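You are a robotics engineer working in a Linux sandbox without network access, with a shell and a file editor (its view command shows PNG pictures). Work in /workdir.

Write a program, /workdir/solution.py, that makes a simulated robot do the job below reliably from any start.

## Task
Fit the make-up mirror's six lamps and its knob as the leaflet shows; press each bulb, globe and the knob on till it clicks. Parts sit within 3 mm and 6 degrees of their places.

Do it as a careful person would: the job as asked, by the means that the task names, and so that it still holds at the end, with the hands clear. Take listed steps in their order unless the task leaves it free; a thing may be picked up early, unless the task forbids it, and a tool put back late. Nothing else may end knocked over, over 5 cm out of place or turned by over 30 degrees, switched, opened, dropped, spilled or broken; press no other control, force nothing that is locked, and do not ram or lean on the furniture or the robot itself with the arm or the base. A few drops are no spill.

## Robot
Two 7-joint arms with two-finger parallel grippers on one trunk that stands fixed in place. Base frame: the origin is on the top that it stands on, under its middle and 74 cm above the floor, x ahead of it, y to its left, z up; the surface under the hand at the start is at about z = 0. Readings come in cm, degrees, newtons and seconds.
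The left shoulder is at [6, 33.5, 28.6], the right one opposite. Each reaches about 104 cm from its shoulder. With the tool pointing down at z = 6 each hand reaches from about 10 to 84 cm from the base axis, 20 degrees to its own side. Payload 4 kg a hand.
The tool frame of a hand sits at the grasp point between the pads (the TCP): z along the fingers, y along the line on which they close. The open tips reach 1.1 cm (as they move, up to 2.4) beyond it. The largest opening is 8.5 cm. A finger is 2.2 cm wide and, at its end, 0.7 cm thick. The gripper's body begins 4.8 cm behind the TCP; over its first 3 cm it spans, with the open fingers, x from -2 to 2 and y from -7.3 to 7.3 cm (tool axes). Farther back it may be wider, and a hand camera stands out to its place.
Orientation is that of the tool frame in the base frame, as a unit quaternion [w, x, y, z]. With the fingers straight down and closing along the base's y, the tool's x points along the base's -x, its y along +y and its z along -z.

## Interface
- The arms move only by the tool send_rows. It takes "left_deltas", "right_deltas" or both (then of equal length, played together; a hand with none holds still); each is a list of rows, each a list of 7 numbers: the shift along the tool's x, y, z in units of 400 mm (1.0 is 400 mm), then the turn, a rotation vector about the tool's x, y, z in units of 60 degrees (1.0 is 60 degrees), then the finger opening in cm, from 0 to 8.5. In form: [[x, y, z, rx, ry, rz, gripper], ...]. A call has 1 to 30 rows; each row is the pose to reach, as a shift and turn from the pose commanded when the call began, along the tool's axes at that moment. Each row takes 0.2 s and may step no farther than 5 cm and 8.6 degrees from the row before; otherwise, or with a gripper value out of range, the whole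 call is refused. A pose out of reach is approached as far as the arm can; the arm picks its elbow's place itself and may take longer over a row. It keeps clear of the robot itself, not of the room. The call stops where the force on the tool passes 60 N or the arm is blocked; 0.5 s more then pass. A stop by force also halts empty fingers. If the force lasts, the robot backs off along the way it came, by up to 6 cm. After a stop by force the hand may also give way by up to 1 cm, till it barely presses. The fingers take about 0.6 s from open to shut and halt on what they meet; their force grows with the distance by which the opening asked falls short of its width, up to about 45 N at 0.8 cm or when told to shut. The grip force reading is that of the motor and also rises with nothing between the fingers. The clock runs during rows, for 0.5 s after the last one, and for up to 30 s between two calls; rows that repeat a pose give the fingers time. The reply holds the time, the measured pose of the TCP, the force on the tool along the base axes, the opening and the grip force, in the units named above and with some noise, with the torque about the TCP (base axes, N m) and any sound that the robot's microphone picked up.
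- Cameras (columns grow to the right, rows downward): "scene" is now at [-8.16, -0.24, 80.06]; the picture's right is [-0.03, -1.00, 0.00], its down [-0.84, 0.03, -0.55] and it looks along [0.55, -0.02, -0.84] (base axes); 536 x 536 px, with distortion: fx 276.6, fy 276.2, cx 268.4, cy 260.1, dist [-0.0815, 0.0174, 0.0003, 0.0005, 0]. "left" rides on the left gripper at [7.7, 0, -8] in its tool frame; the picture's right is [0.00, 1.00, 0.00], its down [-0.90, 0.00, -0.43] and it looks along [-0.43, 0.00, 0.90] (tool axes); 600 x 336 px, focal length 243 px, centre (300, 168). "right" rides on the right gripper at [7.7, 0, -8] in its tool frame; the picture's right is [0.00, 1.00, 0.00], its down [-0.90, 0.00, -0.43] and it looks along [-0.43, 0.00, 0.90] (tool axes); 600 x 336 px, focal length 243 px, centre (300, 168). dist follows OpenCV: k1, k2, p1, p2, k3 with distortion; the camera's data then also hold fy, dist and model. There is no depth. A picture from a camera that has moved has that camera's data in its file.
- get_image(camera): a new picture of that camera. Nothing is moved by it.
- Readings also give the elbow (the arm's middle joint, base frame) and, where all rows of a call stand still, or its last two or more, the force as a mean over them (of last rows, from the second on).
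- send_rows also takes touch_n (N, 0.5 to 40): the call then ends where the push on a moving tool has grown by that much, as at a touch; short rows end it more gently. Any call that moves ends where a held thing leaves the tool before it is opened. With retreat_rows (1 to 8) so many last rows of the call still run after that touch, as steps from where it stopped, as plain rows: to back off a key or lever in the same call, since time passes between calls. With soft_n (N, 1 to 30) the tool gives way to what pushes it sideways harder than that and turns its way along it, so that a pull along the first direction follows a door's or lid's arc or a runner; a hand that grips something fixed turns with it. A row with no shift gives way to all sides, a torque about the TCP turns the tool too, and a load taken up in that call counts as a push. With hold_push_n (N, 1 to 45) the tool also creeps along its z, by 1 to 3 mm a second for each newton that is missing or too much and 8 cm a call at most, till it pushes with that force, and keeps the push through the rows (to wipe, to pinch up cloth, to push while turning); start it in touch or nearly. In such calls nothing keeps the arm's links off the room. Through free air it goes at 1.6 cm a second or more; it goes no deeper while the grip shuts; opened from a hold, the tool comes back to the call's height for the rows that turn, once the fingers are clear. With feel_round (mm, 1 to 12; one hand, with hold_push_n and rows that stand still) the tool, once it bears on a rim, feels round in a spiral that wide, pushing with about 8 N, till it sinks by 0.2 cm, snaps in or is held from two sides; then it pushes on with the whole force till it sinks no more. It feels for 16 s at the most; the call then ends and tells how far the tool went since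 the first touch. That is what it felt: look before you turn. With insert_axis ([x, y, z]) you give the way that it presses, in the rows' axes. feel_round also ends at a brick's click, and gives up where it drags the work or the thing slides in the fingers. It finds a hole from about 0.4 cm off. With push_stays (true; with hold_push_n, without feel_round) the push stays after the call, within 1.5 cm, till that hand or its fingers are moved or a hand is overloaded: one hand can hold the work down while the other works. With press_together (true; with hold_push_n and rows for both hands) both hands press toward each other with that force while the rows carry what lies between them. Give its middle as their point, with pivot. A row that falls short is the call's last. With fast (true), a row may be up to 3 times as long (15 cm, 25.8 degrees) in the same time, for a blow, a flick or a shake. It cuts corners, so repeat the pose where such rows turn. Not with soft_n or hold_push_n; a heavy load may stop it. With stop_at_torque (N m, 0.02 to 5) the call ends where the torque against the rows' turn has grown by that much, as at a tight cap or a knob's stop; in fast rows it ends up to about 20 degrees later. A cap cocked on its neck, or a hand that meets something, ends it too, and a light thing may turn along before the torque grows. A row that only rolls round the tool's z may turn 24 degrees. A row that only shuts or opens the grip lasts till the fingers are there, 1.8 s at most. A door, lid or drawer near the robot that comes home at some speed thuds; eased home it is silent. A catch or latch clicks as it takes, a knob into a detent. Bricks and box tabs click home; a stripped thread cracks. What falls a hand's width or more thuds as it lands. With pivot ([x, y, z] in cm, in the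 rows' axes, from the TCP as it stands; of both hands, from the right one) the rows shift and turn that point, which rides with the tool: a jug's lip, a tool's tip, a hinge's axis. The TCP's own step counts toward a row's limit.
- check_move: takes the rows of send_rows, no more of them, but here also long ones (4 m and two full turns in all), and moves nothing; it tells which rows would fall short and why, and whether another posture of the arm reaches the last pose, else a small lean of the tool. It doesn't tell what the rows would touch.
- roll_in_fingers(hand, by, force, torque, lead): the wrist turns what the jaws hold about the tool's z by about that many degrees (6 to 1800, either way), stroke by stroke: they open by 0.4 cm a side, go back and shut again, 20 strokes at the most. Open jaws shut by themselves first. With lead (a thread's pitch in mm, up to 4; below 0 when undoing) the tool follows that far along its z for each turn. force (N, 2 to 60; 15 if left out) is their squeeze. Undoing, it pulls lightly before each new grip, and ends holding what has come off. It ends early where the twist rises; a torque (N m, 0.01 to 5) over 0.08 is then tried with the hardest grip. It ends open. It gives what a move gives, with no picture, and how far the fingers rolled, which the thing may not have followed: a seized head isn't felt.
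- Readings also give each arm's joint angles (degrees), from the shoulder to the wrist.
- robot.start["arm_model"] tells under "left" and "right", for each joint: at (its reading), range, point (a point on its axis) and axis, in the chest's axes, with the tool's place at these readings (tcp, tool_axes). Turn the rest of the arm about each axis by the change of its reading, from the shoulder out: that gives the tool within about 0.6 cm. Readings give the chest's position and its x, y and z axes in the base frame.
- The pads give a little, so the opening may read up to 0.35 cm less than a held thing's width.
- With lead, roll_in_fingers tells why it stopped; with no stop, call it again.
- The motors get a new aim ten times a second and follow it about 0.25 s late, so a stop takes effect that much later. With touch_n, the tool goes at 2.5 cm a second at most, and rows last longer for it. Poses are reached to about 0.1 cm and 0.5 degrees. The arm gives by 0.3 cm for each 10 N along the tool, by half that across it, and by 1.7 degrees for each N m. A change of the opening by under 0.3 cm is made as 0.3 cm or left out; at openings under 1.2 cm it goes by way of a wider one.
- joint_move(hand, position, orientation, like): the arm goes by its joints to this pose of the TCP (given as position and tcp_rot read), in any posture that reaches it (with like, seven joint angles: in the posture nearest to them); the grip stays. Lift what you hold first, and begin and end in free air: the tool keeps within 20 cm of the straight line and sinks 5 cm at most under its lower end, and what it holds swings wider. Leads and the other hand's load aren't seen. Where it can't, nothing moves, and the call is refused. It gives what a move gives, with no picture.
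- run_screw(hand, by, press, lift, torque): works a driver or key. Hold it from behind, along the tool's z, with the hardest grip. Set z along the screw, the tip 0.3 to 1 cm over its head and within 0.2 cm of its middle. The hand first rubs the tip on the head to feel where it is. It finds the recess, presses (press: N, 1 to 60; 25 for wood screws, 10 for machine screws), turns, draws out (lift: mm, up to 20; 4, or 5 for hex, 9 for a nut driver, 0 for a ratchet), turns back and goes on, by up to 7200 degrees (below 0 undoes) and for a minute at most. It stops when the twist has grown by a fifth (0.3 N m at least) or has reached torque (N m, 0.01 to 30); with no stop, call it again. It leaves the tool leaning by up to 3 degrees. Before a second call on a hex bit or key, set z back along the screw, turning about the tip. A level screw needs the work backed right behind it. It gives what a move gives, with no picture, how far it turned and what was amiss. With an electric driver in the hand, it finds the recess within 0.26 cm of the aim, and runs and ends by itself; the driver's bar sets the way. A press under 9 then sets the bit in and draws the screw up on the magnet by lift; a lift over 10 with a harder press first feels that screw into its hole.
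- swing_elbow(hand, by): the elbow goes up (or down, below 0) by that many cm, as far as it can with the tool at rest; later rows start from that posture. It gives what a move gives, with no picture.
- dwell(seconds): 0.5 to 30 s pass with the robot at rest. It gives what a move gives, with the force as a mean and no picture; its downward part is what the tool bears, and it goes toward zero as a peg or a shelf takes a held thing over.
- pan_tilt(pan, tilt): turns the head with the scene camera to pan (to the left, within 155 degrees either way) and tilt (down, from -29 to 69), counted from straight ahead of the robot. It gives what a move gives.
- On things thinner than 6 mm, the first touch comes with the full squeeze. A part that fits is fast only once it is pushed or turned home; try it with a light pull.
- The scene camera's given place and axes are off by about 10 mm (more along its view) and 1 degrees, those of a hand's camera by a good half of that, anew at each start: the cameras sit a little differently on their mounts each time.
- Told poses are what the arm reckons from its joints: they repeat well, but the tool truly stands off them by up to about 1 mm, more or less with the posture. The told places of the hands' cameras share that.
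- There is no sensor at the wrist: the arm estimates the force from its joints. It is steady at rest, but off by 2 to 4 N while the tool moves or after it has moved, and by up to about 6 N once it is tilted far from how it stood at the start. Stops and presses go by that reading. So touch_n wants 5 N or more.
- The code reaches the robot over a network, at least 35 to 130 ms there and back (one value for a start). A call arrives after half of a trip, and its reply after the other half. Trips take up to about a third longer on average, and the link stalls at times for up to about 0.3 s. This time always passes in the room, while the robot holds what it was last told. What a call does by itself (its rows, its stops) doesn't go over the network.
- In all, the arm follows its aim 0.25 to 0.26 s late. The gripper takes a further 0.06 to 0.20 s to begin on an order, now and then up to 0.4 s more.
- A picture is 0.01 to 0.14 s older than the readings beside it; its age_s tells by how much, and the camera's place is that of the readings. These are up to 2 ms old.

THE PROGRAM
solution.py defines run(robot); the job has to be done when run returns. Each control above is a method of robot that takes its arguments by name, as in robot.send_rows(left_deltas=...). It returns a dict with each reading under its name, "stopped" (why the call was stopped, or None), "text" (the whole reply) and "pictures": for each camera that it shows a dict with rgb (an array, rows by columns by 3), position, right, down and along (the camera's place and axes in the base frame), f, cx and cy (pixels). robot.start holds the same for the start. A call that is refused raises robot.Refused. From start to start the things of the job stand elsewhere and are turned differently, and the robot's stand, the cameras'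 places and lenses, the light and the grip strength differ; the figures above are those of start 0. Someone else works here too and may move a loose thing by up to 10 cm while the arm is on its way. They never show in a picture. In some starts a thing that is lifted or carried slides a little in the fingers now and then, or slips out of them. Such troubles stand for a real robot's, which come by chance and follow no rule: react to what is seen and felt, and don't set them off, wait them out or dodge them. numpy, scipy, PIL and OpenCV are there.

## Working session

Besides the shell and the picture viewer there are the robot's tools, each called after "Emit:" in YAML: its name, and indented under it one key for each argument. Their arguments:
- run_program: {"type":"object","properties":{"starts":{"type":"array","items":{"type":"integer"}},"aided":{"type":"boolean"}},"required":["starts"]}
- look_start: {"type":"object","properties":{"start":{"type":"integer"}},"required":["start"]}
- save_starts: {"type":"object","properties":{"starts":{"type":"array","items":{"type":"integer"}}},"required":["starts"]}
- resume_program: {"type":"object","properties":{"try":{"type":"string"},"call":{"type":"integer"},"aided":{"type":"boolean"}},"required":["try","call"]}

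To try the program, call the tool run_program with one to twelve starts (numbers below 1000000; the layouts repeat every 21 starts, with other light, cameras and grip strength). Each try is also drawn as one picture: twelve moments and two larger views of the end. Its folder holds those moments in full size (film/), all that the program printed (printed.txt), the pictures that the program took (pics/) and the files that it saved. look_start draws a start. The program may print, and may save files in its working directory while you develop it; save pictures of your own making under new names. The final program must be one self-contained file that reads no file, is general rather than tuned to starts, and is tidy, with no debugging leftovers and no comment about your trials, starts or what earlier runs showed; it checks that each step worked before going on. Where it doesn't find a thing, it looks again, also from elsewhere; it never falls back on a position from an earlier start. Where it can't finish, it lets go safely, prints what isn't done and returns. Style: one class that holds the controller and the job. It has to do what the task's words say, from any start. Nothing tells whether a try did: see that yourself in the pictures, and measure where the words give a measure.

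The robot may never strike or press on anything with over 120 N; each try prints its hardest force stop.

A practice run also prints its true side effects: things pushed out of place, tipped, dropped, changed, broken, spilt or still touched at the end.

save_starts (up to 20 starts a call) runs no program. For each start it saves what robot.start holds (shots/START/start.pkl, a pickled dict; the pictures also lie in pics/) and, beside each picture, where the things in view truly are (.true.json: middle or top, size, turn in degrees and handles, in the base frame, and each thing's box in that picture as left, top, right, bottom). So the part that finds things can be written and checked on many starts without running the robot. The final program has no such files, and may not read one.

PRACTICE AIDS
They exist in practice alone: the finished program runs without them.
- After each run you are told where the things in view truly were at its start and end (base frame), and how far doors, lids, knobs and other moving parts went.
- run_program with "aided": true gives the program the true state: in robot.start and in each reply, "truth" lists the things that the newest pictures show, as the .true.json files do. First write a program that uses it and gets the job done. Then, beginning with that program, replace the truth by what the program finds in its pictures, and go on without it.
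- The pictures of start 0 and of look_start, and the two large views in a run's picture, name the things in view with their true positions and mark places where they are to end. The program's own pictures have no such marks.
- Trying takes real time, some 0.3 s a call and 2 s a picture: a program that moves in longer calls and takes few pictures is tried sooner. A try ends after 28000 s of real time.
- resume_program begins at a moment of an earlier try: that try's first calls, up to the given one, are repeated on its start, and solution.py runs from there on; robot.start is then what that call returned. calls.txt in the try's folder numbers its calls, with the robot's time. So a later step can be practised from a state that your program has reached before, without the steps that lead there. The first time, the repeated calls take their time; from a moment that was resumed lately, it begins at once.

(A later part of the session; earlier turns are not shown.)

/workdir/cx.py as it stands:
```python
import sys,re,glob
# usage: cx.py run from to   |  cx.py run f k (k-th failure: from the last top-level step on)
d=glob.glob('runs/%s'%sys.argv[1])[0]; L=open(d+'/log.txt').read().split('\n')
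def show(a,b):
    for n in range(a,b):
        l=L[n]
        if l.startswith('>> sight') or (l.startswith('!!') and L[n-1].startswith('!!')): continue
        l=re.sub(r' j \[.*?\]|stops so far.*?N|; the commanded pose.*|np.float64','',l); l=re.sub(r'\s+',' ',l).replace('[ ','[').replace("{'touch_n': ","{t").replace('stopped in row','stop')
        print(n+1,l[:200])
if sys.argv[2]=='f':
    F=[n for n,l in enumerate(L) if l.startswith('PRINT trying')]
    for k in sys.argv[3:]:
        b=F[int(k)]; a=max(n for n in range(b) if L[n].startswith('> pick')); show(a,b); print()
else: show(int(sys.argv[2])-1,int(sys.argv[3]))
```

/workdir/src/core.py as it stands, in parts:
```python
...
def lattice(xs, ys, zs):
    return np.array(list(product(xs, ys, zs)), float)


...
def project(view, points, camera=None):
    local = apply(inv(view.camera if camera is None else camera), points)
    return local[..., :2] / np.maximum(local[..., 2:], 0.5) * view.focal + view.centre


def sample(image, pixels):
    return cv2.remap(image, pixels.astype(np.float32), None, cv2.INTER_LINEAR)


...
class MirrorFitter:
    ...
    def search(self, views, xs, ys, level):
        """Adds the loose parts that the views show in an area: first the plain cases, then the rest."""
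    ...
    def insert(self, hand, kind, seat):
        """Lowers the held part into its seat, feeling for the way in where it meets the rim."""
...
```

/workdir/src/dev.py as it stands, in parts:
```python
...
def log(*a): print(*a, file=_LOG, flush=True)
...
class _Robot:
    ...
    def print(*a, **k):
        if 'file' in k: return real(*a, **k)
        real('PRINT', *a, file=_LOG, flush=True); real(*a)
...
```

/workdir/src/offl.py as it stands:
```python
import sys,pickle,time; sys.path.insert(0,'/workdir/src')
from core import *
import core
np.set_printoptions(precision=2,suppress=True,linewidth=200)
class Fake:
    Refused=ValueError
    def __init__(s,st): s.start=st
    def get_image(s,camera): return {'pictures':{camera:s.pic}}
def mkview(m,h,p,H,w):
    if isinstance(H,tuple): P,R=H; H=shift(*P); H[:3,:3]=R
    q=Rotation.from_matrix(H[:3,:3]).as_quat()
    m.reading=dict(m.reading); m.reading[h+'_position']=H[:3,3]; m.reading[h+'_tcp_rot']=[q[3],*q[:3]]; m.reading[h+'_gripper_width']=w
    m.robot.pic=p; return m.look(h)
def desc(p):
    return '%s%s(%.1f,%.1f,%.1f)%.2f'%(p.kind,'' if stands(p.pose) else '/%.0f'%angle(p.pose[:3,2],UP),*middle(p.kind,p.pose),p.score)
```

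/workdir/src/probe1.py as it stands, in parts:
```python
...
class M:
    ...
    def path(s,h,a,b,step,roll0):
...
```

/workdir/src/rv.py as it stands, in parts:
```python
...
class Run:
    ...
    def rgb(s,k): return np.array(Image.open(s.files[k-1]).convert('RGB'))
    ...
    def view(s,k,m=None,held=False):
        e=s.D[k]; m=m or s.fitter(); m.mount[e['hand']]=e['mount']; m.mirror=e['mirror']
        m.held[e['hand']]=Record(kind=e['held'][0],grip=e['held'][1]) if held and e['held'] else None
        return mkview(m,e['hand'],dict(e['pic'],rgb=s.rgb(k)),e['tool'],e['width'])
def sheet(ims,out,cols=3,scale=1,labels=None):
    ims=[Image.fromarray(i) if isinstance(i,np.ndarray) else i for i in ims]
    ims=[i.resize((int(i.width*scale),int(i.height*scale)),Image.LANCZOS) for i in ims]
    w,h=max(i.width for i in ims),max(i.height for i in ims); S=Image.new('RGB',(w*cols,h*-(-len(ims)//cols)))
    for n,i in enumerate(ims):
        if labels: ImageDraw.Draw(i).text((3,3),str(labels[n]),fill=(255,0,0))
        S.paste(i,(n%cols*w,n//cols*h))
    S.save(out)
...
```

```bash
cd /workdir; grep -n "PLAN\|INJECTED DROP [lr]\|^PRINT" runs/019_start0/log.txt | cut -c1-140 | head -12; python3 cx.py 019_start0 f 0 1 2 | grep -v "pic \|> sight" | cut -c1-175
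```

```text
1:PLAN {np.str_('bulb'): (np.int64(4), np.int64(3)), np.str_('knob'): (np.int64(1), np.int64(3))}
454:PRINT trying again: the bulb slipped out of the left hand
458:PRINT trying again: the left arm was stopped: stopped in row 1 (left hand): the held thing left the tool; the commanded pose is now the 
744:PRINT trying again: the bulb slipped out of the left hand
1293:INJECTED DROP left
1303:PRINT trying again: the knob is not in its seat
1383:PRINT trying again: the knob is not where it was
1507:PRINT trying again: the knob would not go in
1638:PRINT trying again: the knob would not go in
1756:PRINT trying again: the right hand has no room at the seat of the knob
1884:PRINT trying again: the knob would not go in
2000:PRINT trying again: the right hand has no room at the seat of the knob
432 > pick left bulb/90(56.6,18.3,1.3)0.82 grasp([56.63 20.75 3.11] open 1.8 tilt 0 cost 0.9)
433  #253 367.2 r [44.05 -47.96 24.09] n14 err [0.05 0.04 0.09] [0.1 -0.1 0.4] F [0 1 2] w 0.0 
434  #254 368.1 swing_elbow r [44.04 -47.93 24.09] F [0 1 2] w 0.0 {'hand': 'right', 'by': 25} right hand out of reach, approached as far as the arm can: row 1
435  #255 373.0 l [53.98 26.62 14.6 ] n20 err [0.09 -0.06 -0.01] [-0. 0.1 0.5] F [-1 1 -2] w 1.84 
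436  #256 374.6 l [56.7 20.81 11.93] n5 err [0.07 0.06 -0.07] [0.2 -0. 0.4] F [0 -1 1] w 1.84 
439  = moved [-0.06 0.2 ] turned 1.3 TRUE-est [0.1 0. -0. ] tilt 91 yaw -172.0
440  #258 376.0 l [56.6 20.99 11.97] n3 err [0.04 0.04 -0.03] [-0. 0. 0.3] F [-1 -1 -1] w 1.84 
441 >> reach_down left bulb/90(56.6,18.5,1.3)0.82 grasp([56.56 20.95 3.11] open 1.8 tilt 0 cost 0.1)
442  #259 379.3 l [56.62 21.03 5.19] n14 err [0.06 0.08 -0. ] [0. 0. 0.3] F [0 -1 -1] w 1.84 {t7} 
445  = moved [-0.03 0.01] turned 0.7 TRUE-est [0.11 -0.01 -0. ] tilt 91 yaw -172.0
446  #261 380.2 l [56.63 21. 5.24] n1 err [0.1 0.04 0.05] [0.1 -0.1 0.1] F [-1 -1 -1] w 1.84 
447  #262 381.9 l [56.56 20.94 3.1 ] n6 err [0.03 -0.02 -0.01] [0. -0. 0.1] F [0 0 -1] w 1.84 {t7} 
450  = moved [-0.01 0.02] turned 0.4 TRUE-est [0.13 -0.03 -0. ] tilt 91 yaw -172.0
451  #264 383.4 l [56.55 20.95 3.19] n2 err [0.02 -0.01 0.08] [0. -0. 0.1] F [1 0 -2] w 0.48 
452  #265 384.8 l [56.55 21. 12.34] n3 err [0.02 0.04 0.05] [0. -0. 0.1] F [1 -1 0] w 0.0 stop 3 (left hand): the held thing left the tool
453 !! pick RuntimeError('the bulb slipped out of the left hand')

432 > pick left bulb/90(56.6,18.3,1.3)0.82 grasp([56.63 20.75 3.11] open 1.8 tilt 0 cost 0.9)
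433  #253 367.2 r [44.05 -47.96 24.09] n14 err [0.05 0.04 0.09] [0.1 -0.1 0.4] F [0 1 2] w 0.0 
434  #254 368.1 swing_elbow r [44.04 -47.93 24.09] F [0 1 2] w 0.0 {'hand': 'right', 'by': 25} right hand out of reach, approached as far as the arm can: row 1
435  #255 373.0 l [53.98 26.62 14.6 ] n20 err [0.09 -0.06 -0.01] [-0. 0.1 0.5] F [-1 1 -2] w 1.84 
436  #256 374.6 l [56.7 20.81 11.93] n5 err [0.07 0.06 -0.07] [0.2 -0. 0.4] F [0 -1 1] w 1.84 
439  = moved [-0.06 0.2 ] turned 1.3 TRUE-est [0.1 0. -0. ] tilt 91 yaw -172.0
440  #258 376.0 l [56.6 20.99 11.97] n3 err [0.04 0.04 -0.03] [-0. 0. 0.3] F [-1 -1 -1] w 1.84 
441 >> reach_down left bulb/90(56.6,18.5,1.3)0.82 grasp([56.56 20.95 3.11] open 1.8 tilt 0 cost 0.1)
442  #259 379.3 l [56.62 21.03 5.19] n14 err [0.06 0.08 -0. ] [0. 0. 0.3] F [0 -1 -1] w 1.84 {t7} 
445  = moved [-0.03 0.01] turned 0.7 TRUE-est [0.11 -0.01 -0. ] tilt 91 yaw -172.0
446  #261 380.2 l [56.63 21. 5.24] n1 err [0.1 0.04 0.05] [0.1 -0.1 0.1] F [-1 -1 -1] w 1.84 
447  #262 381.9 l [56.56 20.94 3.1 ] n6 err [0.03 -0.02 -0.01] [0. -0. 0.1] F [0 0 -1] w 1.84 {t7} 
450  = moved [-0.01 0.02] turned 0.4 TRUE-est [0.13 -0.03 -0. ] tilt 91 yaw -172.0
451  #264 383.4 l [56.55 20.95 3.19] n2 err [0.02 -0.01 0.08] [0. -0. 0.1] F [1 0 -2] w 0.48 
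452  #265 384.8 l [56.55 21. 12.34] n3 err [0.02 0.04 0.05] [0. -0. 0.1] F [1 -1 0] w 0.0 stop 3 (left hand): the held thing left the tool
453 !! pick RuntimeError('the bulb slipped out of the left hand')
454 PRINT trying again: the bulb slipped out of the left hand
455 > clear_hands
456  #266 385.4 l [56.55 21. 12.32] n20 err [9.82 -21.13 -9.15] [0. 0. 142.1] F [1 -1 0] w 0.0 stop 1 (left hand): the held thing left the tool
457 !! clear_hands RuntimeError('the left arm was stopped: stop 1 (left hand): the held thing left the tool

724 > pick left bulb/90(60.6,25.7,1.3)0.69 grasp([61.88 23.61 3.54] open 1.8 tilt 0 cost 11.1)
725  #451 717.9 r [43.9 -48.02 24.09] n17 err [-0.1 -0.02 0.09] [0.2 -0.2 0.1] F [2 1 -1] w 0.0 
726  #452 720.7 l [61.92 23.54 11.87] n11 err [0.04 -0.07 -0.13] [0.4 -0.1 0.2] F [0 -2 -2] w 1.8 
729  = moved [-0.11 0.01] turned 1.5 TRUE-est [-0. 0.08 -0. ] tilt 91 yaw -148.0
730  #454 722.2 l [61.75 23.65 11.92] n3 err [-0.01 0.04 -0.08] [0.3 0.2 -0. ] F [0 1 -2] w 1.8 
731 >> reach_down left bulb/90(60.5,25.7,1.3)0.69 grasp([61.76 23.61 3.54] open 1.8 tilt 0 cost 10.9)
732  #455 725.6 l [61.78 23.61 5.14] n14 err [0.02 -0. -0.05] [0.2 0.1 -0. ] F [1 -1 0] w 1.8 {t7} 
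735  = moved [-0.01 0.11] turned 0.7 TRUE-est [-0.01 -0.04 -0. ] tilt 91 yaw -148.0
736  #457 726.4 l [61.78 23.72 5.17] n1 err [0.04 -0. -0.02] [-0.3 0. 0.2] F [1 -1 -2] w 1.8 
737  #458 728.0 l [61.78 23.7 3.5 ] n5 err [0.04 -0.02 -0.04] [-0.2 0.3 0.2] F [0 -1 -1] w 1.8 {t7} 
740  = moved [0.08 -0.02] turned 1.4 TRUE-est [-0.05 0. -0. ] tilt 91 yaw -148.0
741  #460 729.4 l [61.78 23.69 3.51] n2 err [0.04 -0.03 -0.03] [0.2 0.1 0.2] F [0 0 -2] w 0.44 
742  #461 730.8 l [61.69 23.69 12.63] n3 err [-0.05 -0.03 0.02] [0.2 0.1 0.2] F [0 0 -1] w 0.0 stop 3 (left hand): the held thing left the tool
743 !! pick RuntimeError('the bulb slipped out of the left hand')
```

```bash
cd /workdir && grep -n "^> pick.*knob\|^> set_down\|INJECTED DROP [lr]" runs/019_start7/log.txt | head -8 | cut -c1-150;  grep -n "^> pick.*knob" runs/019_start0/log.txt | cut -c1-150; grep -A3 "^> pick.*knob" runs/019_start7/log.txt | grep pic | grep -v pick | head -4
```

```text
450:INJECTED DROP left
500:> set_down right 
595:> set_down left 
688:> set_down left 
1032:> pick left knob(55.2,27.8,1.4)0.79 grasp([55.19 27.77  3.13] open 4.0 tilt 0 cost 0.0)
1054:INJECTED DROP left
1108:> pick right knob(54.5,-0.8,4.1)0.77 grasp([54.45 -0.85  5.83] open 4.0 tilt 0 cost 0.0)
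1191:> pick right knob(56.0,-37.9,1.4)0.84 grasp([ 55.97 -37.88   3.13] open 4.0 tilt 0 cost 0.0)
1265:> pick left knob(57.4,25.6,1.4)0.67 grasp([57.43 25.55  3.48] open 4.0 tilt 0 cost 0.0)
1377:> pick right knob(55.9,-2.9,4.1)0.82 grasp([55.9  -2.95  5.83] open 4.0 tilt 0 cost 0.0)
1459:> pick right knob(55.9,-2.9,4.1)0.82 grasp([55.9  -2.95  6.18] open 4.0 tilt 0 cost 0.3)
1590:> pick right knob(55.7,-36.3,1.4)0.83 grasp([ 55.73 -36.33   3.13] open 4.0 tilt 0 cost 0.0)
1721:> pick right knob(55.8,-36.2,1.4)0.82 grasp([ 55.79 -36.25   3.13] open 4.0 tilt 0 cost 0.0)
1838:> pick right knob(55.8,-36.2,1.4)0.83 grasp([ 55.82 -36.24   3.13] open 4.0 tilt 0 cost 0.0)
1965:> pick right knob(55.8,-36.3,1.4)0.83 grasp([ 55.82 -36.25   3.13] open 4.0 tilt 0 cost 0.0)
2080:> pick right knob(55.8,-36.1,1.4)0.83 grasp([ 55.79 -36.13   3.13] open 4.0 tilt 0 cost 0.0)
2197:> pick right knob(55.9,-36.2,1.4)0.83 grasp([ 55.94 -36.23   3.13] open 4.0 tilt 0 cost 0.0)
2326:> pick right knob(55.9,-36.1,1.4)0.83 grasp([ 55.86 -36.1    3.13] open 4.0 tilt 0 cost 0.0)
2443:> pick right knob(55.8,-36.2,1.4)0.84 grasp([ 55.79 -36.2    3.13] open 4.0 tilt 0 cost 0.0)
2572:> pick right knob(55.9,-36.1,1.4)0.83 grasp([ 55.87 -36.12   3.13] open 4.0 tilt 0 cost 0.0)
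2689:> pick right knob(55.9,-36.2,1.4)0.83 grasp([ 55.88 -36.23   3.13] open 4.0 tilt 0 cost 0.0)
2801:> pick right knob(63.5,-8.0,0.9)0.84 grasp([63.52 -8.05  2.63] open 4.0 tilt 0 cost 0.0)
  #619 pic 124 left
  #720 pic 158 right
  #769 pic 171 right
  #818 pic 184 right
```

```bash
cd /workdir && for s in 14 0 1 3 4 5 6 7; do echo "== $s $(grep PLAN runs/019_start$s/log.txt | sed 's/np.str_//g;s/np.int64//g')"; grep -n "left the tool\|INJECTED DROP [lr]\|SLID \|thud\|slipped out.*')" runs/019_start$s/log.txt | grep -v "!! \(fit\|insert\|line_up\)" | sed 's/err \[[^]]*\] \[[^]]*\]//; s/ j \[[^]]*\]//; s/; the commanded.*one//' | cut -c1-170 | head -12; done; grep -n "parts " runs/019_start0/log.txt | cut -c1-520 | sed -n 2,9p | sed 's/ globe([^)]*)[0-9.]*//g'
```

```text
== 14 PLAN {('knob'): ((1), (1)), ('bulb'): ((2), (1))}
404:INJECTED DROP right
406:!! pick RuntimeError('the bulb slipped out of the right hand')
1113:INJECTED DROP left
1115:!! pick RuntimeError('the knob slipped out of the left hand')
== 0 PLAN {('bulb'): ((4), (3)), ('knob'): ((1), (3))}
452:  #265 384.8  l [56.55 21.   12.34] n3  F [ 1 -1  0] w 0.0  stopped in row 3 (left hand): the held thing left the tool
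453:!! pick RuntimeError('the bulb slipped out of the left hand')
456:  #266 385.4  l [56.55 21.   12.32] n20  F [ 1 -1  0] w 0.0  stopped in row 1 (left hand): the held thing left the tool
457:!! clear_hands RuntimeError('the left arm was stopped: stopped in row 1 (left hand): the held thing left the tool')
458:PRINT trying again: the left arm was stopped: stopped in row 1 (left hand): the held thing left the tool
742:  #461 730.8  l [61.69 23.69 12.63] n3  F [ 0  0 -1] w 0.0  stopped in row 3 (left hand): the held thing left the tool
743:!! pick RuntimeError('the bulb slipped out of the left hand')
746:  #462 733.7  l [43.94 48.03 24.06] n11  F [ 1  0 -1] w 0.0  heard: thud
1293:INJECTED DROP left
1747:   = SLID [ 0.    0.   -1.34]
1877:   = SLID [ 0.    0.   -1.22]
1991:   = SLID [ 0.    0.   -1.48]
== 1 PLAN {('bulb'): ((5), (2)), ('collar'): ((1), (2))}
81:INJECTED DROP left
598:INJECTED DROP left
600:!! set_down RuntimeError('the bulb slipped out of the left hand')
== 3 PLAN {('collar'): ((4), (2)), ('knob'): ((1), (2))}
199:INJECTED DROP right
1030:INJECTED DROP left
== 4 PLAN {('collar'): ((3), (2)), ('bulb'): ((5), (1))}
160:INJECTED DROP left
604:INJECTED DROP left
606:!! pick RuntimeError('the bulb slipped out of the left hand')
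== 5 PLAN {('knob'): ((1), (3)), ('collar'): ((6), (2))}
277:INJECTED DROP right
1127:INJECTED DROP left
== 6 PLAN {('collar'): ((5), (2)), ('globe'): ((2), (2))}
237:INJECTED DROP right
498:  #288 440.2  l [63.72 17.41 12.48] n3  F [-1  1  0] w 0.0  stopped in row 3 (left hand): the held thing left the tool
499:!! pick RuntimeError('the bulb slipped out of the left hand')
648:  #380 587.4  l [51.11 28.33 15.93] n15  F [0 2 0] w 0.0  heard: thud | stopped in row 10 (left hand): the held thing left the tool
649:!! hand_over RuntimeError('the bulb slipped out of the left hand')
800:INJECTED DROP right
== 7 PLAN {('knob'): ((1), (2)), ('bulb'): ((4), (2))}
450:INJECTED DROP left
452:!! hand_over RuntimeError('the bulb slipped out of the left hand')
1054:INJECTED DROP left
60:   parts 19 bulb(43.7,-31.3,2.5)0.99 collar(51.4,-37.1,1.0)0.99 bulb(51.2,-30.9,2.5)0.97 collar(43.9,-37.5,1.0)0.96 bulb(36.1,-31.7,2.5)0.96 collar(36.5,-37.8,1.0)0.82 collar(51.5,25.4,1.0)0.92 collar(45.5,41.2,0.5)0.89 bulb/90(63.2,22.0,0.8)0.85 collar(36.5,25.6,1.0)0.84 bulb/90(56.6,18.3,1.3)0.82 bulb/90(29.1,27.2,0.8)0.76 knob(58.0,25.4,1.4)0.70 
471:   parts 9 bulb/90(63.2,22.0,0.8)0.85 bulb/90(29.1,27.2,0.8)0.76 knob(58.0,25.4,1.4)0.70 
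484:   parts 9 bulb/90(63.2,22.0,0.8)0.84 bulb/90(60.6,25.6,1.3)0.78 bulb/90(29.1,27.2,0.8)0.74 
507:   parts 10 bulb/90(63.2,22.1,0.8)0.77 bulb/90(29.1,27.2,0.8)0.74 bulb/90(60.6,25.7,1.3)0.73 knob(57.5,25.6,1.4)0.58 
547:   parts 10 bulb/90(63.2,22.0,0.8)0.84 bulb/90(60.6,25.6,1.3)0.78 bulb/90(58.6,43.9,0.8)0.76 knob(57.5,25.5,1.4)0.51 
643:   parts 8 bulb/90(59.4,42.7,0.8)0.90 bulb/90(60.6,25.6,1.3)0.76 
666:   parts 9 bulb/90(59.4,42.8,0.8)0.81 bulb/90(60.6,25.7,1.3)0.69 knob(57.5,25.6,1.4)0.55 
756:   parts 7 knob(57.5,25.6,1.4)0.55 
```

View /workdir/runs/019_start0/film.png

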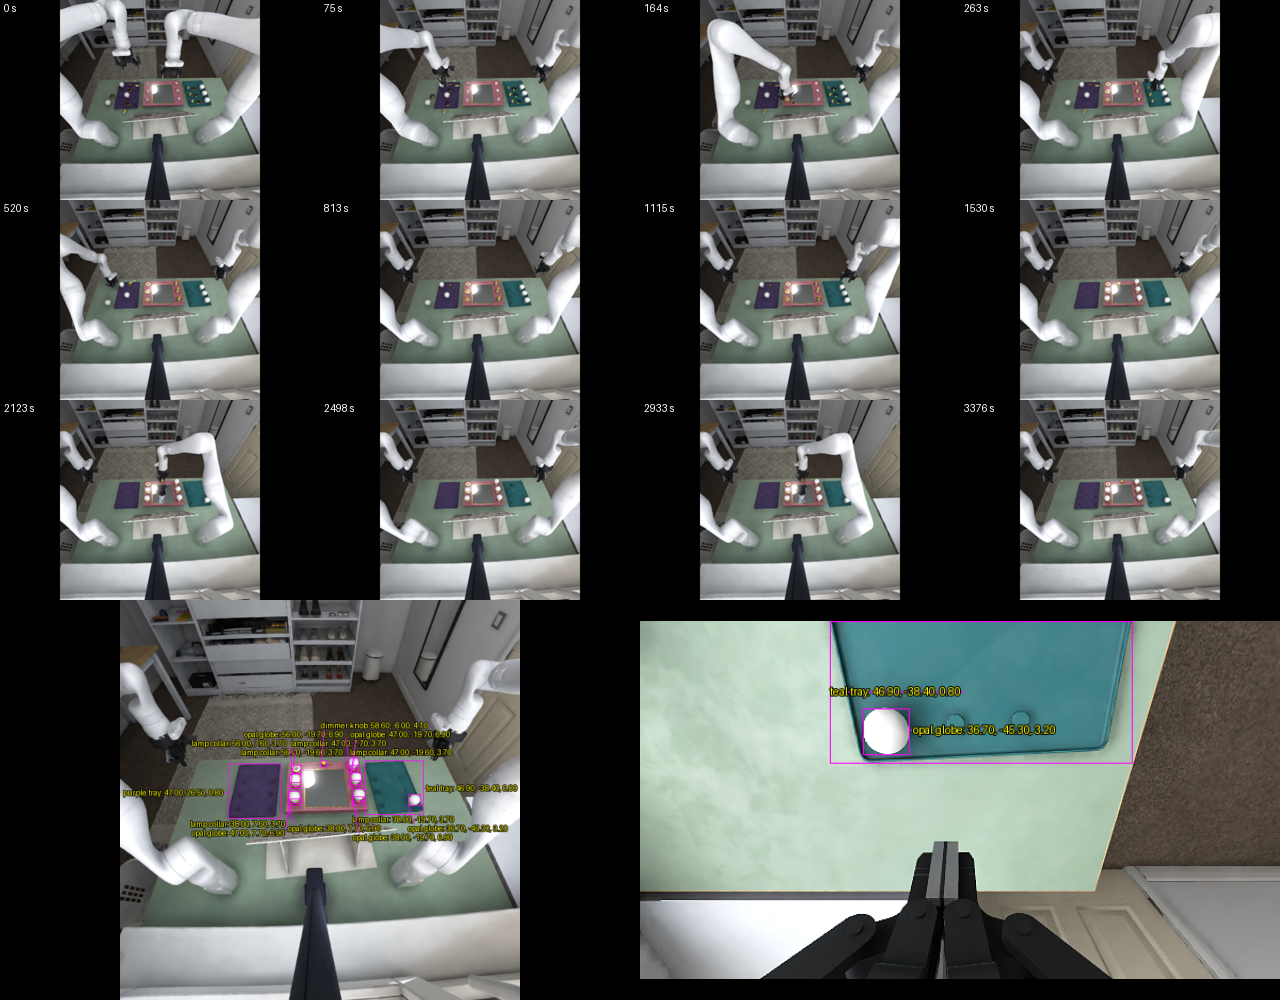

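```bash
cd /workdir && sed -n 458,464p runs/019_start0/calls.txt | cut -c1-200; cat > solution.py <<'E'
import numpy as np
def run(robot):
    def show(tag, r):
        b = [(t['centre'], t.get('tilt')) for t in r.get('truth') or [] if 'bulb' in t['name'] and t['centre'][1] > 12]
        print(tag, r['t'], r['left_position'], r['left_gripper_width'], r['left_gripper_force'], r['stopped'], b)
    show('start', robot.start)
    show('pic', robot.get_image(camera='left'))
    show('lift', robot.send_rows(left_deltas=[[0, 0, -3.04 * k / 40, 0, 0, 0, 0] for k in (1, 2, 3)]))
    for _ in range(10):
        show('pic', robot.get_image(camera='left'))
E
```

```text
458 728.0 s send_rows
459 728.0 s get_image
460 729.4 s send_rows
461 730.8 s send_rows
462 733.7 s send_rows
463 735.0 s send_rows
464 735.1 s get_image
```

Emit:
resume_program:
  try: "019_start0"
  call: 460
  aided: true

```text
start 0: the program crashed; ended at 729 s after 1 calls; force stops 0; side effects: lm bulb4 is still touched; picture: runs/020_start0/film.png
truly, at the start (base frame, cm): lamp collar middle [36.4, -37.9, 1.0], turned 93.0 degrees; lamp collar middle [43.9, -37.5, 1.0], turned 93.0 degrees; lamp collar middle [51.4, -37.1, 1.0], turned 93.0 degrees; lamp collar middle [36.5, 25.5, 1.0], turned 90.0 degrees; lamp collar middle [45.4, 41.3, 0.5], turned -136.0 degrees; lamp collar middle [51.5, 25.5, 1.0], turned 90.0 degrees; plug-in bulb middle [36.1, -31.7, 2.6], turned -177.0 degrees; opal globe middle [36.8, -45.3, 3.2], turned 93.0 degrees; plug-in bulb middle [43.6, -31.3, 2.6], turned -177.0 degrees; opal globe middle [44.3, -44.9, 3.2], turned 93.0 degrees; plug-in bulb middle [51.1, -30.9, 2.6], turned -177.0 degrees; opal globe middle [51.8, -44.5, 3.2], turned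 93.0 degrees; plug-in bulb middle [29.1, 27.0, 0.8], turned 75.0 degrees; opal globe middle [37.2, 42.5, 2.7], turned -60.0 degrees; plug-in bulb middle [56.7, 18.5, 1.3], turned -172.0 degrees; opal globe middle [44.6, 26.5, 3.2], turned -81.0 degrees
truly, at the end (base frame, cm): lamp collar middle [38.0, -19.7, 3.7], turned 152.0 degrees; lamp collar middle [47.0, -19.7, 3.7], turned 122.0 degrees; lamp collar middle [56.0, -19.6, 3.7], turned 122.0 degrees; lamp collar middle [38.0, 7.6, 3.7], turned 74.0 degrees; lamp collar middle [47.0, 7.7, 3.7], turned 164.0 degrees; lamp collar middle [56.0, 7.6, 3.7], turned 60.0 degrees; plug-in bulb middle [38.0, -19.7, 6.3], turned 89.0 degrees; opal globe middle [36.7, -45.3, 3.2], turned 93.0 degrees; plug-in bulb middle [47.0, -19.7, 6.3], turned 89.0 degrees; opal globe middle [44.2, -44.9, 3.2], turned 93.0 degrees; plug-in bulb middle [56.0, -19.7, 6.3], turned 90.0 degrees; opal globe middle [51.7, -44.5, 3.2], turned 93.0 degrees; plug-in bulb middle [38.0, 7.7, 6.3], turned 89.0 degrees; opal globe middle [37.2, 42.5, 2.7], turned -60.0 degrees; plug-in bulb middle [60.5, 25.9, 1.5], turned 127.0 degrees; opal globe middle [44.6, 26.5, 3.2], turned -81.0 degrees
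start 729.4 [61.76, 23.71, 3.51] 0.44 42.2 None [([60.5, 25.9, 1.5], 85)]
Traceback (most recent call last):
  File "solution.py", line 7, in run
    show('pic', robot.get_image(camera='left'))
    ~~~~^^^^^^^^^^^^^^^^^^^^^^^^^^^^^^^^^^^^^^^
  File "solution.py", line 5, in show
    print(tag, r['t'], r['left_position'], r['left_gripper_width'], r['left_gripper_force'], r['stopped'], b)
               ~^^^^^
KeyError: 't'
```

```bash
cd /workdir && cat > solution.py <<'E'
import numpy as np
def run(robot):
    def show(tag, r):
        b = [(t['centre'], t.get('tilt')) for t in r.get('truth') or [] if 'bulb' in t['name'] and t['centre'][1] > 12]
        print(tag, *[r.get(k) for k in ('t', 'left_position', 'left_gripper_width', 'left_gripper_force', 'stopped')], b)
    show('start', robot.start)
    show('lift', robot.send_rows(left_deltas=[[0, 0, -3.04 * k / 40, 0, 0, 0, 0] for k in (1, 2, 3)]))
    for _ in range(10):
        show('pic', robot.get_image(camera='left'))
E
```

```text
(no output)
```

Emit:
resume_program:
  try: "019_start0"
  call: 460
  aided: true

```text
start 0: the program ran to its end; ended at 731 s after 11 calls; force stops 0; side effects: lm bulb4 is still touched; picture: runs/021_start0/film.png
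truly, at the start (base frame, cm): lamp collar middle [36.4, -37.9, 1.0], turned 93.0 degrees; lamp collar middle [43.9, -37.5, 1.0], turned 93.0 degrees; lamp collar middle [51.4, -37.1, 1.0], turned 93.0 degrees; lamp collar middle [36.5, 25.5, 1.0], turned 90.0 degrees; lamp collar middle [45.4, 41.3, 0.5], turned -136.0 degrees; lamp collar middle [51.5, 25.5, 1.0], turned 90.0 degrees; plug-in bulb middle [36.1, -31.7, 2.6], turned -177.0 degrees; opal globe middle [36.8, -45.3, 3.2], turned 93.0 degrees; plug-in bulb middle [43.6, -31.3, 2.6], turned -177.0 degrees; opal globe middle [44.3, -44.9, 3.2], turned 93.0 degrees; plug-in bulb middle [51.1, -30.9, 2.6], turned -177.0 degrees; opal globe middle [51.8, -44.5, 3.2], turned 93.0 degrees; plug-in bulb middle [29.1, 27.0, 0.8], turned 75.0 degrees; opal globe middle [37.2, 42.5, 2.7], turned -60.0 degrees; plug-in bulb middle [56.7, 18.5, 1.3], turned -172.0 degrees; opal globe middle [44.6, 26.5, 3.2], turned -81.0 degrees
truly, at the end (base frame, cm): lamp collar middle [38.0, -19.7, 3.7], turned 152.0 degrees; lamp collar middle [47.0, -19.7, 3.7], turned 122.0 degrees; lamp collar middle [56.0, -19.6, 3.7], turned 122.0 degrees; lamp collar middle [38.0, 7.6, 3.7], turned 74.0 degrees; lamp collar middle [47.0, 7.7, 3.7], turned 164.0 degrees; lamp collar middle [56.0, 7.6, 3.7], turned 60.0 degrees; plug-in bulb middle [38.0, -19.7, 6.3], turned 89.0 degrees; opal globe middle [36.7, -45.3, 3.2], turned 93.0 degrees; plug-in bulb middle [47.0, -19.7, 6.3], turned 89.0 degrees; opal globe middle [44.2, -44.9, 3.2], turned 93.0 degrees; plug-in bulb middle [56.0, -19.7, 6.3], turned 90.0 degrees; opal globe middle [51.7, -44.5, 3.2], turned 93.0 degrees; plug-in bulb middle [38.0, 7.7, 6.3], turned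 89.0 degrees; opal globe middle [37.2, 42.5, 2.7], turned -60.0 degrees; plug-in bulb middle [60.5, 25.9, 10.6], turned 126.0 degrees; opal globe middle [44.6, 26.5, 3.2], turned -81.0 degrees
start 729.4 [61.76, 23.71, 3.51] 0.44 42.2 None [([60.5, 25.9, 1.5], 85)]
lift 730.5 [61.74, 23.69, 12.73] 0.44 41.6 None [([60.5, 25.9, 10.7], 85)]
pic None None None None None [([60.5, 25.9, 10.7], 85)]
pic None None None None None [([60.5, 25.9, 10.7], 85)]
pic None None None None None [([60.5, 25.9, 10.7], 85)]
pic None None None None None [([60.5, 25.9, 10.7], 85)]
pic None None None None None [([60.5, 25.9, 10.7], 85)]
pic None None None None None [([60.5, 25.9, 10.7], 85)]
pic None None None None None [([60.5, 25.9, 10.7], 85)]
pic None None None None None [([60.5, 25.9, 10.7], 85)]
pic None None None None None [([60.5, 25.9, 10.6], 85)]
pic None None None None None [([60.5, 25.9, 10.6], 85)]
```

```bash
cd /workdir && python3 - <<'E'
import re
for s,ns in ((6,(498,648)),(14,(404,)),(4,(604,)),(1,(598,)),(7,(450,))):
    L=open(f'runs/019_start{s}/log.txt').read().split('\n')
    for n in ns:
        pk=[l for l in L[:n] if l.startswith('> pick')][-1]
        at=[l for l in L[n-1:n+1] if l.startswith('  #')][0]
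        e=next(i for i in range(n,len(L)) if L[i].startswith('> pick'))
        b=lambda l:re.findall(r'bulb[/\d]*\(.*?\)[\d.]+',l)
        print(s,pk[:45],'| at',re.search(r'\[.*?\]',at).group(0),'\n   before',b([l for l in L[:n] if l.startswith('   parts')][-1]),'\n   after ',b([l for l in L[n:e] if l.startswith('   parts')][-1]))
E
cat > /tmp/u7.py <<'E'
import sys,re; sys.path.insert(0,'/workdir/src')
from rv import *
r=Run('019_start7'); ims=[]
for k in (124,125,126,158,159,160,171,172,173):
    e=r.D[k]; T=[t for t in e['truth'] if 'knob' in t['name']]; print(k,e['stack'],[(t['centre'],t.get('tilt')) for t in T])
    ims.append(r.rgb(k)[110:300,200:400])
sheet(ims,'/workdir/v/s.png',5,1.8)
E
python3 /tmp/u7.py
```

```text
6 > pick left bulb/90(63.7,20.0,0.8)0.87 grasp( | at [63.72 17.41 12.48] 
   before ['bulb(51.6,-31.4,2.5)0.99', 'bulb(44.1,-31.4,2.5)0.99', 'bulb(36.5,-31.4,2.5)0.96', 'bulb(36.6,19.2,2.5)0.96', 'bulb/90(63.7,20.0,0.8)0.87', 'bulb/90(59.3,31.8,1.3)0.77'] 
   after  ['bulb(36.6,19.2,2.5)0.95', 'bulb/90(64.5,18.2,0.8)0.86', 'bulb/90(59.3,31.8,1.3)0.78']
6 > pick left bulb/90(59.3,31.8,1.3)0.78 grasp( | at [51.11 28.33 15.93] 
   before ['bulb(36.6,19.2,2.5)0.95', 'bulb/90(64.5,18.2,0.8)0.86', 'bulb/90(59.3,31.8,1.3)0.78'] 
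   after  ['bulb/90(49.0,23.2,1.3)0.87']
14 > pick right bulb(44.1,-31.4,2.5)0.99 grasp([ | at [ 43.97 -31.26  13.84] 
   before ['bulb(51.6,-31.4,2.5)0.99', 'bulb(44.1,-31.4,2.5)0.99', 'bulb(36.5,-31.3,2.5)0.97', 'bulb/90(26.6,27.0,0.8)0.83', 'bulb/90(34.2,34.7,1.3)0.80', 'bulb/90(59.6,17.3,1.3)0.78'] 
   after  ['bulb(44.0,-31.4,2.5)0.99', 'bulb(36.5,-31.3,2.5)0.97', 'bulb/90(26.6,27.0,0.8)0.82', 'bulb/90(59.6,17.3,1.3)0.77', 'bulb/90(34.2,34.7,1.3)0.74']
4 > pick left bulb/90(40.8,27.8,1.3)0.91 grasp( | at [42.91 26.58 12.68] 
   before ['bulb(44.0,-21.4,2.5)0.98', 'bulb(51.5,-21.4,2.5)0.97', 'bulb(36.4,-21.3,2.5)0.94', 'bulb/90(40.8,27.8,1.3)0.91', 'bulb/90(49.4,29.1,1.3)0.84', 'bulb/90(26.8,34.1,0.8)0.82'] 
   after  ['bulb/90(47.5,31.4,1.3)0.85', 'bulb/90(26.7,34.1,0.8)0.82']
1 > pick left bulb/90(34.3,22.5,1.3)0.85 grasp( | at [43.94 24.54 12.42] 
   before ['bulb/90(34.3,22.5,1.3)0.85', 'bulb/90(23.5,32.6,0.8)0.75'] 
   after  ['bulb/90(42.3,26.0,1.3)0.88', 'bulb/90(23.6,32.6,0.8)0.77']
7 > pick left bulb/90(60.3,30.7,1.3)0.78 grasp( | at [44.01 25.97 18.2 ] 
   before ['bulb(52.2,-31.8,2.5)0.98', 'bulb(44.7,-31.8,2.5)0.98', 'bulb/90(29.2,-45.2,0.8)0.64', 'bulb(36.5,19.4,2.5)0.97', 'bulb/90(47.5,19.8,1.3)0.84', 'bulb/90(60.3,30.7,1.3)0.78'] 
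   after  ['bulb/90(29.2,-45.2,0.8)0.64', 'bulb/90(47.5,19.9,1.3)0.84', 'bulb/90(47.6,23.5,1.3)0.80']
124 ['pick', 'sight'] []
125 ['pick', 'reach_down', 'sight'] []
126 ['pick', 'reach_down', 'sight'] []
158 ['pick', 'sight'] []
159 ['pick', 'reach_down', 'sight'] []
160 ['pick', 'reach_down', 'sight'] []
171 ['pick', 'sight'] []
172 ['pick', 'reach_down', 'sight'] []
173 ['pick', 'reach_down', 'sight'] []
```

View /workdir/v/s.png

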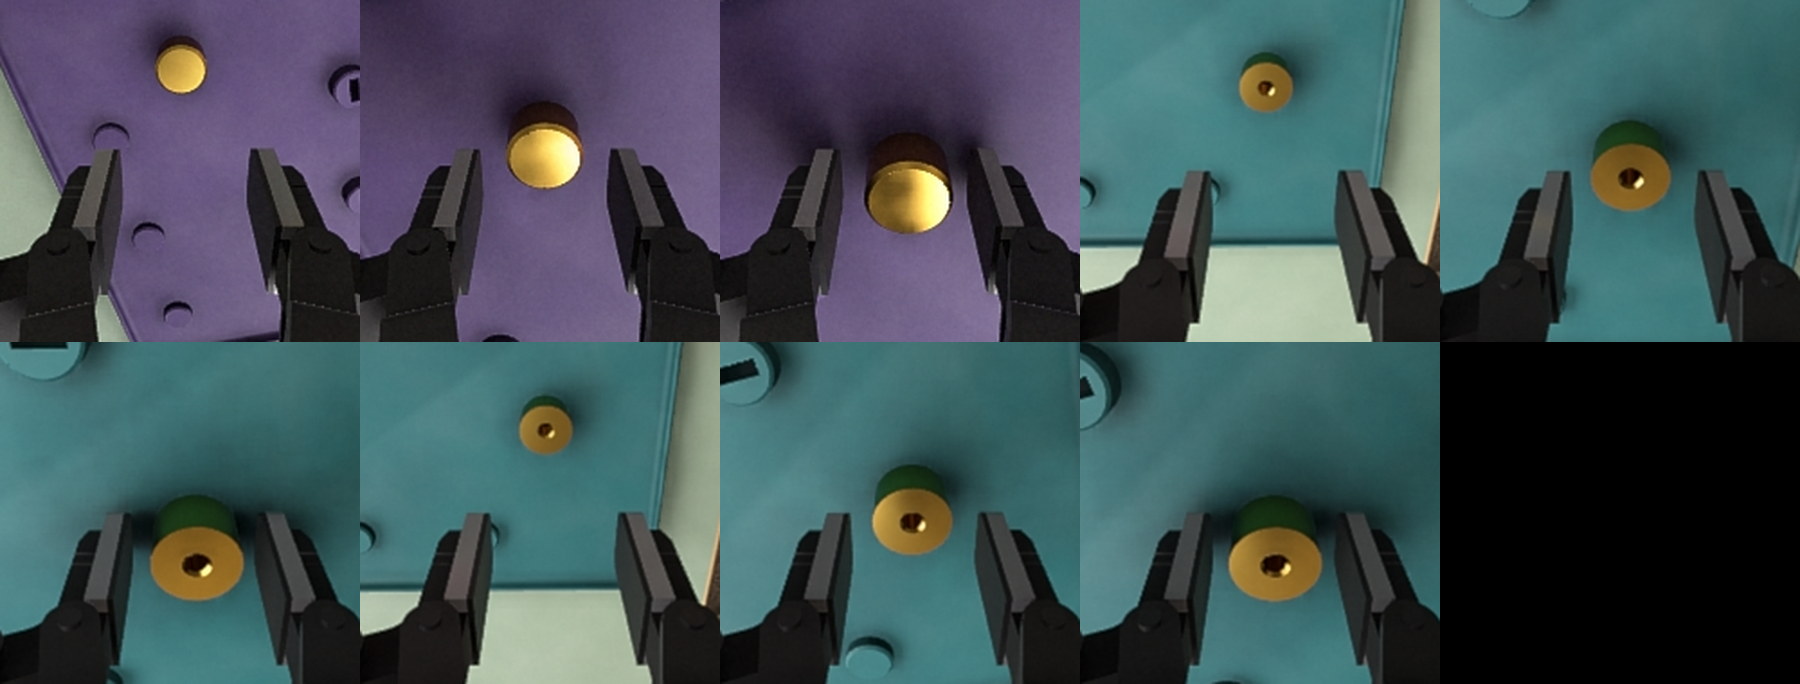

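```bash
cd /workdir && grep -h "^> pick [a-z]* \(knob\|collar\|globe\)/" runs/019_start*/log.txt | cut -c1-130; grep -n "^> pick.*knob" runs/019_start{0,3,5,14}/log.txt | cut -c10-130; cat > /tmp/u8.py <<'E'
import sys,re; sys.path.insert(0,'/workdir/src')
from rv import *
ims=[]
for run in ('018_start14','018_start17','018_start20','019_start0','019_start7','019_start4'):
    r=Run(run); ks=[k for k,e in r.D.items() if e['stack']==['survey']][:8]
    G=lattice(np.arange(80,10,-.25),np.arange(75,-75,-.25),[0]).reshape(280,600,3); acc=np.zeros((280,600,3)); n=np.zeros((280,600,1))
    for k in ks:
        v=r.view(k); p=project(v,G); f=sample(v.free,p)[...,None]; acc+=f*sample(v.rgb.astype(np.float32),p); n+=f
    im=np.ascontiguousarray((acc/np.maximum(n,1e-6)).astype(np.uint8))
    for x in (70,60): im[(80-x)*4,::3]=(255,0,0)
    for y in (60,50,-50,-60): im[::3,(75-y)*4]=(255,0,0)
    ims.append(im)
sheet(ims,'/workdir/v/s.png',2,1.3)
E
python3 /tmp/u8.py
```

```text
> pick left collar/25(46.2,31.0,1.3)0.70 grasp([45.94 31.14  3.44] open 5.8 tilt 13 cost 51.2)
> pick right globe/89(54.9,-23.1,6.3)0.70 grasp([ 55.27 -24.1    7.21] open 6.2 tilt 36 cost 14.8)
> pick right globe/91(56.1,-37.5,3.1)0.85 grasp([ 56.1  -36.31   3.82] open 6.2 tilt 45 cost 15.0)
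start0/log.txt:1265:> pick left knob(57.4,25.6,1.4)0.67 grasp([57.43 25.55  3.48] open 4.0 tilt 0 cost 0.0)
start0/log.txt:1377:> pick right knob(55.9,-2.9,4.1)0.82 grasp([55.9  -2.95  5.83] open 4.0 tilt 0 cost 0.0)
start0/log.txt:1459:> pick right knob(55.9,-2.9,4.1)0.82 grasp([55.9  -2.95  6.18] open 4.0 tilt 0 cost 0.3)
start0/log.txt:1590:> pick right knob(55.7,-36.3,1.4)0.83 grasp([ 55.73 -36.33   3.13] open 4.0 tilt 0 cost 0.0)
start0/log.txt:1721:> pick right knob(55.8,-36.2,1.4)0.82 grasp([ 55.79 -36.25   3.13] open 4.0 tilt 0 cost 0.0)
start0/log.txt:1838:> pick right knob(55.8,-36.2,1.4)0.83 grasp([ 55.82 -36.24   3.13] open 4.0 tilt 0 cost 0.0)
start0/log.txt:1965:> pick right knob(55.8,-36.3,1.4)0.83 grasp([ 55.82 -36.25   3.13] open 4.0 tilt 0 cost 0.0)
start0/log.txt:2080:> pick right knob(55.8,-36.1,1.4)0.83 grasp([ 55.79 -36.13   3.13] open 4.0 tilt 0 cost 0.0)
start0/log.txt:2197:> pick right knob(55.9,-36.2,1.4)0.83 grasp([ 55.94 -36.23   3.13] open 4.0 tilt 0 cost 0.0)
start0/log.txt:2326:> pick right knob(55.9,-36.1,1.4)0.83 grasp([ 55.86 -36.1    3.13] open 4.0 tilt 0 cost 0.0)
start0/log.txt:2443:> pick right knob(55.8,-36.2,1.4)0.84 grasp([ 55.79 -36.2    3.13] open 4.0 tilt 0 cost 0.0)
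start0/log.txt:2572:> pick right knob(55.9,-36.1,1.4)0.83 grasp([ 55.87 -36.12   3.13] open 4.0 tilt 0 cost 0.0)
start0/log.txt:2689:> pick right knob(55.9,-36.2,1.4)0.83 grasp([ 55.88 -36.23   3.13] open 4.0 tilt 0 cost 0.0)
start0/log.txt:2801:> pick right knob(63.5,-8.0,0.9)0.84 grasp([63.52 -8.05  2.63] open 4.0 tilt 0 cost 0.0)
start3/log.txt:1008:> pick left knob(57.5,35.4,1.4)0.82 grasp([57.46 34.9   3.28] open 4.0 tilt 18 cost 4.6)
start3/log.txt:1062:> pick left knob(59.5,18.0,1.4)0.77 grasp([59.5  17.95  3.48] open 4.0 tilt 0 cost 6.0)
start5/log.txt:1099:> pick left knob(49.9,44.3,0.9)0.79 grasp([49.93 44.33  2.63] open 4.0 tilt 0 cost 0.1)
start5/log.txt:1186:> pick left knob(60.3,2.5,4.1)0.84 grasp([60.34  2.49  5.83] open 4.0 tilt 0 cost 0.0)
start5/log.txt:1249:> pick left knob(60.3,2.5,4.1)0.84 grasp([60.33  2.48  6.18] open 4.0 tilt 0 cost 0.2)
start14/log.txt:1096:> pick left knob(59.0,22.9,1.4)0.71 grasp([59.03 22.87  3.13] open 4.0 tilt 0 cost 0.2)
start14/log.txt:1142:> pick left knob(58.9,22.9,1.4)0.70 grasp([58.91 22.88  3.13] open 4.0 tilt 0 cost 0.2)
```

View /workdir/v/s.png

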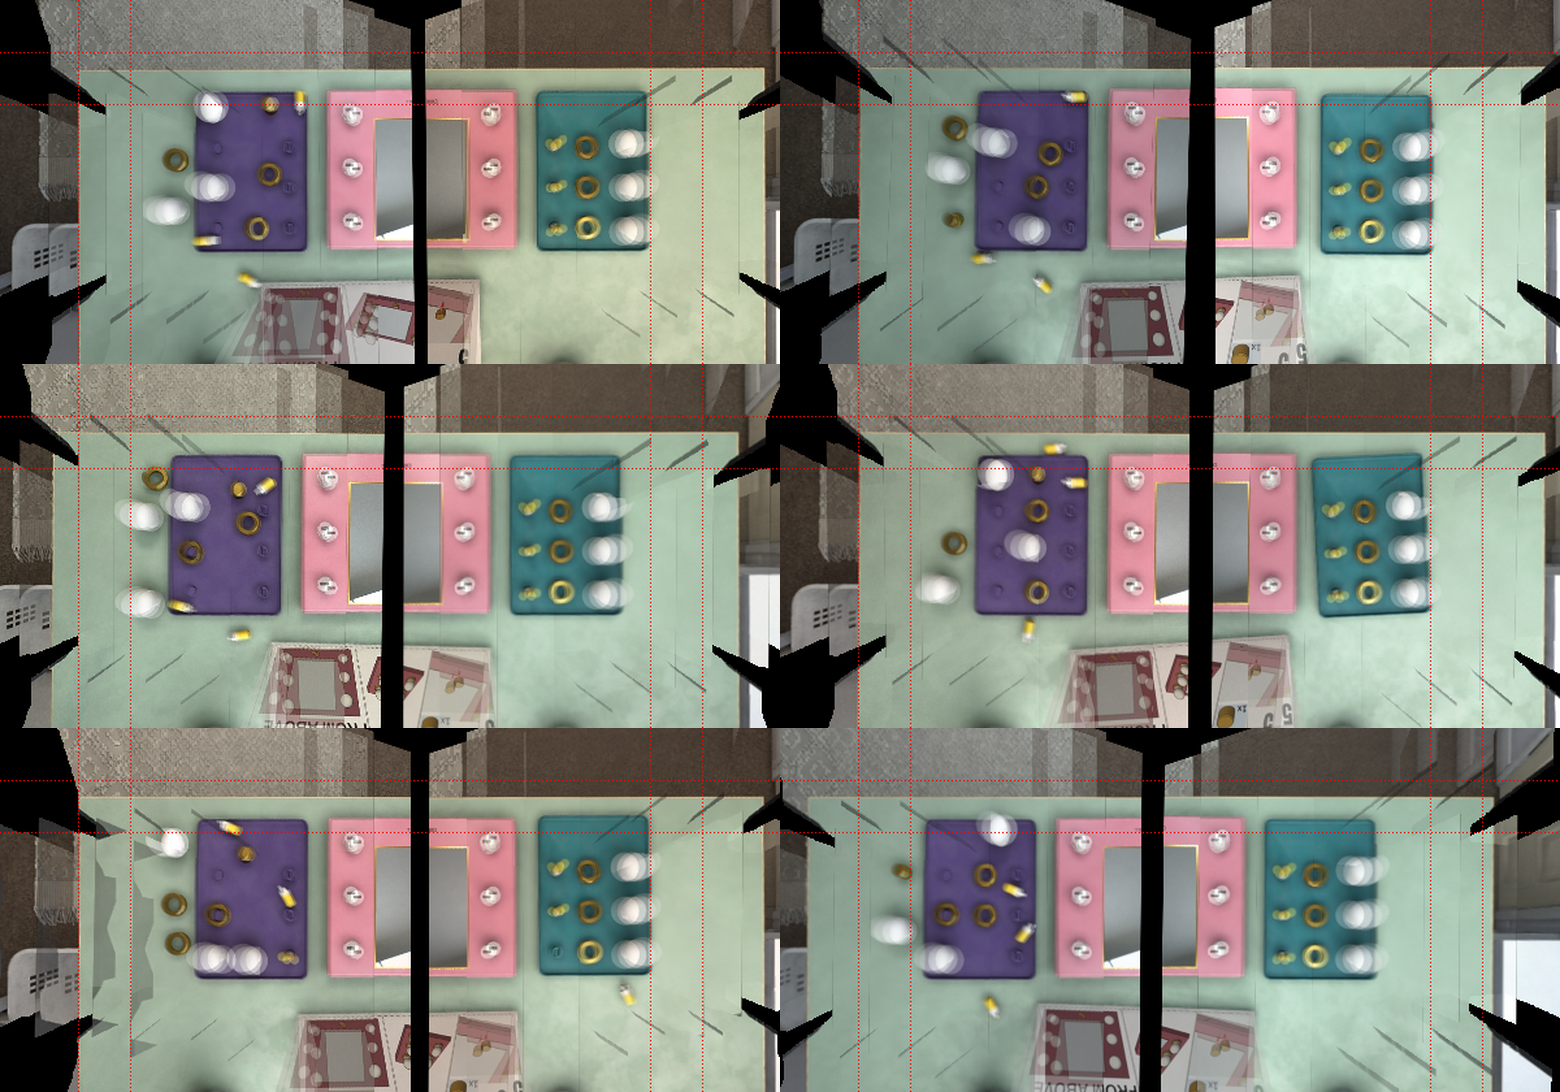

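```bash
cd /workdir && cat > /tmp/u9.py <<'E'
import sys,re; sys.path.insert(0,'/workdir/src')
from rv import *
ims=[];lab=[]
for d in sorted(glob.glob('runs/%s_start*'%sys.argv[1])):
    r=Run(d); L=open(d+'/log.txt').read().split('\n')
    for n,l in enumerate(L):
        if l.startswith('PRINT') and re.search('no longer|has moved|not where',l):
            i=max(j for j in range(n) if ' pic ' in L[j]); k=int(L[i].split()[2])
            print(d[5:],k,l[20:],'|',L[i-1].strip()[:60],'|',L[i+1].strip()[:100]); ims.append(r.rgb(k)[60:336,130:470]); lab.append(d[9:]+' %d'%k)
sheet(ims,'/workdir/v/s.png',4,1.2,lab)
E
python3 /tmp/u9.py 019
```

```text
019_start0 277 the knob is not where it was | >> sight right knob(55.9,-2.9,4.1)0.82 | = NOT SEEN
019_start14 80 the bulb is no longer under the hand | >>> sight left bulb/90(38.8,26.3,1.3)0.86 | = NOT SEEN
019_start3 44 the collar is no longer under the hand | >>> sight right collar(51.6,-37.4,1.0)0.99 | = NOT SEEN
019_start4 91 the bulb has moved | >>> sight left bulb/90(47.5,31.3,1.3)0.85 | = moved [ 0.32 -0.45] turned 5.8 TRUE-est [-0.03  0.08 -0.  ] tilt 91 yaw -105.0
019_start4 109 the bulb has moved | >>> sight left bulb/90(48.2,35.0,1.3)0.81 | = moved [-0.3  -0.15] turned 5.2 TRUE-est [ 0.01  0.04 -0.  ] tilt 91 yaw 47.0
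019_start5 90 the bulb is no longer under the hand | >>> sight left bulb/90(22.3,32.6,0.8)0.79 | = NOT SEEN
019_start5 157 the knob is no longer under the hand | >>> sight left knob(60.5,2.5,4.1)0.84 | = NOT SEEN
```

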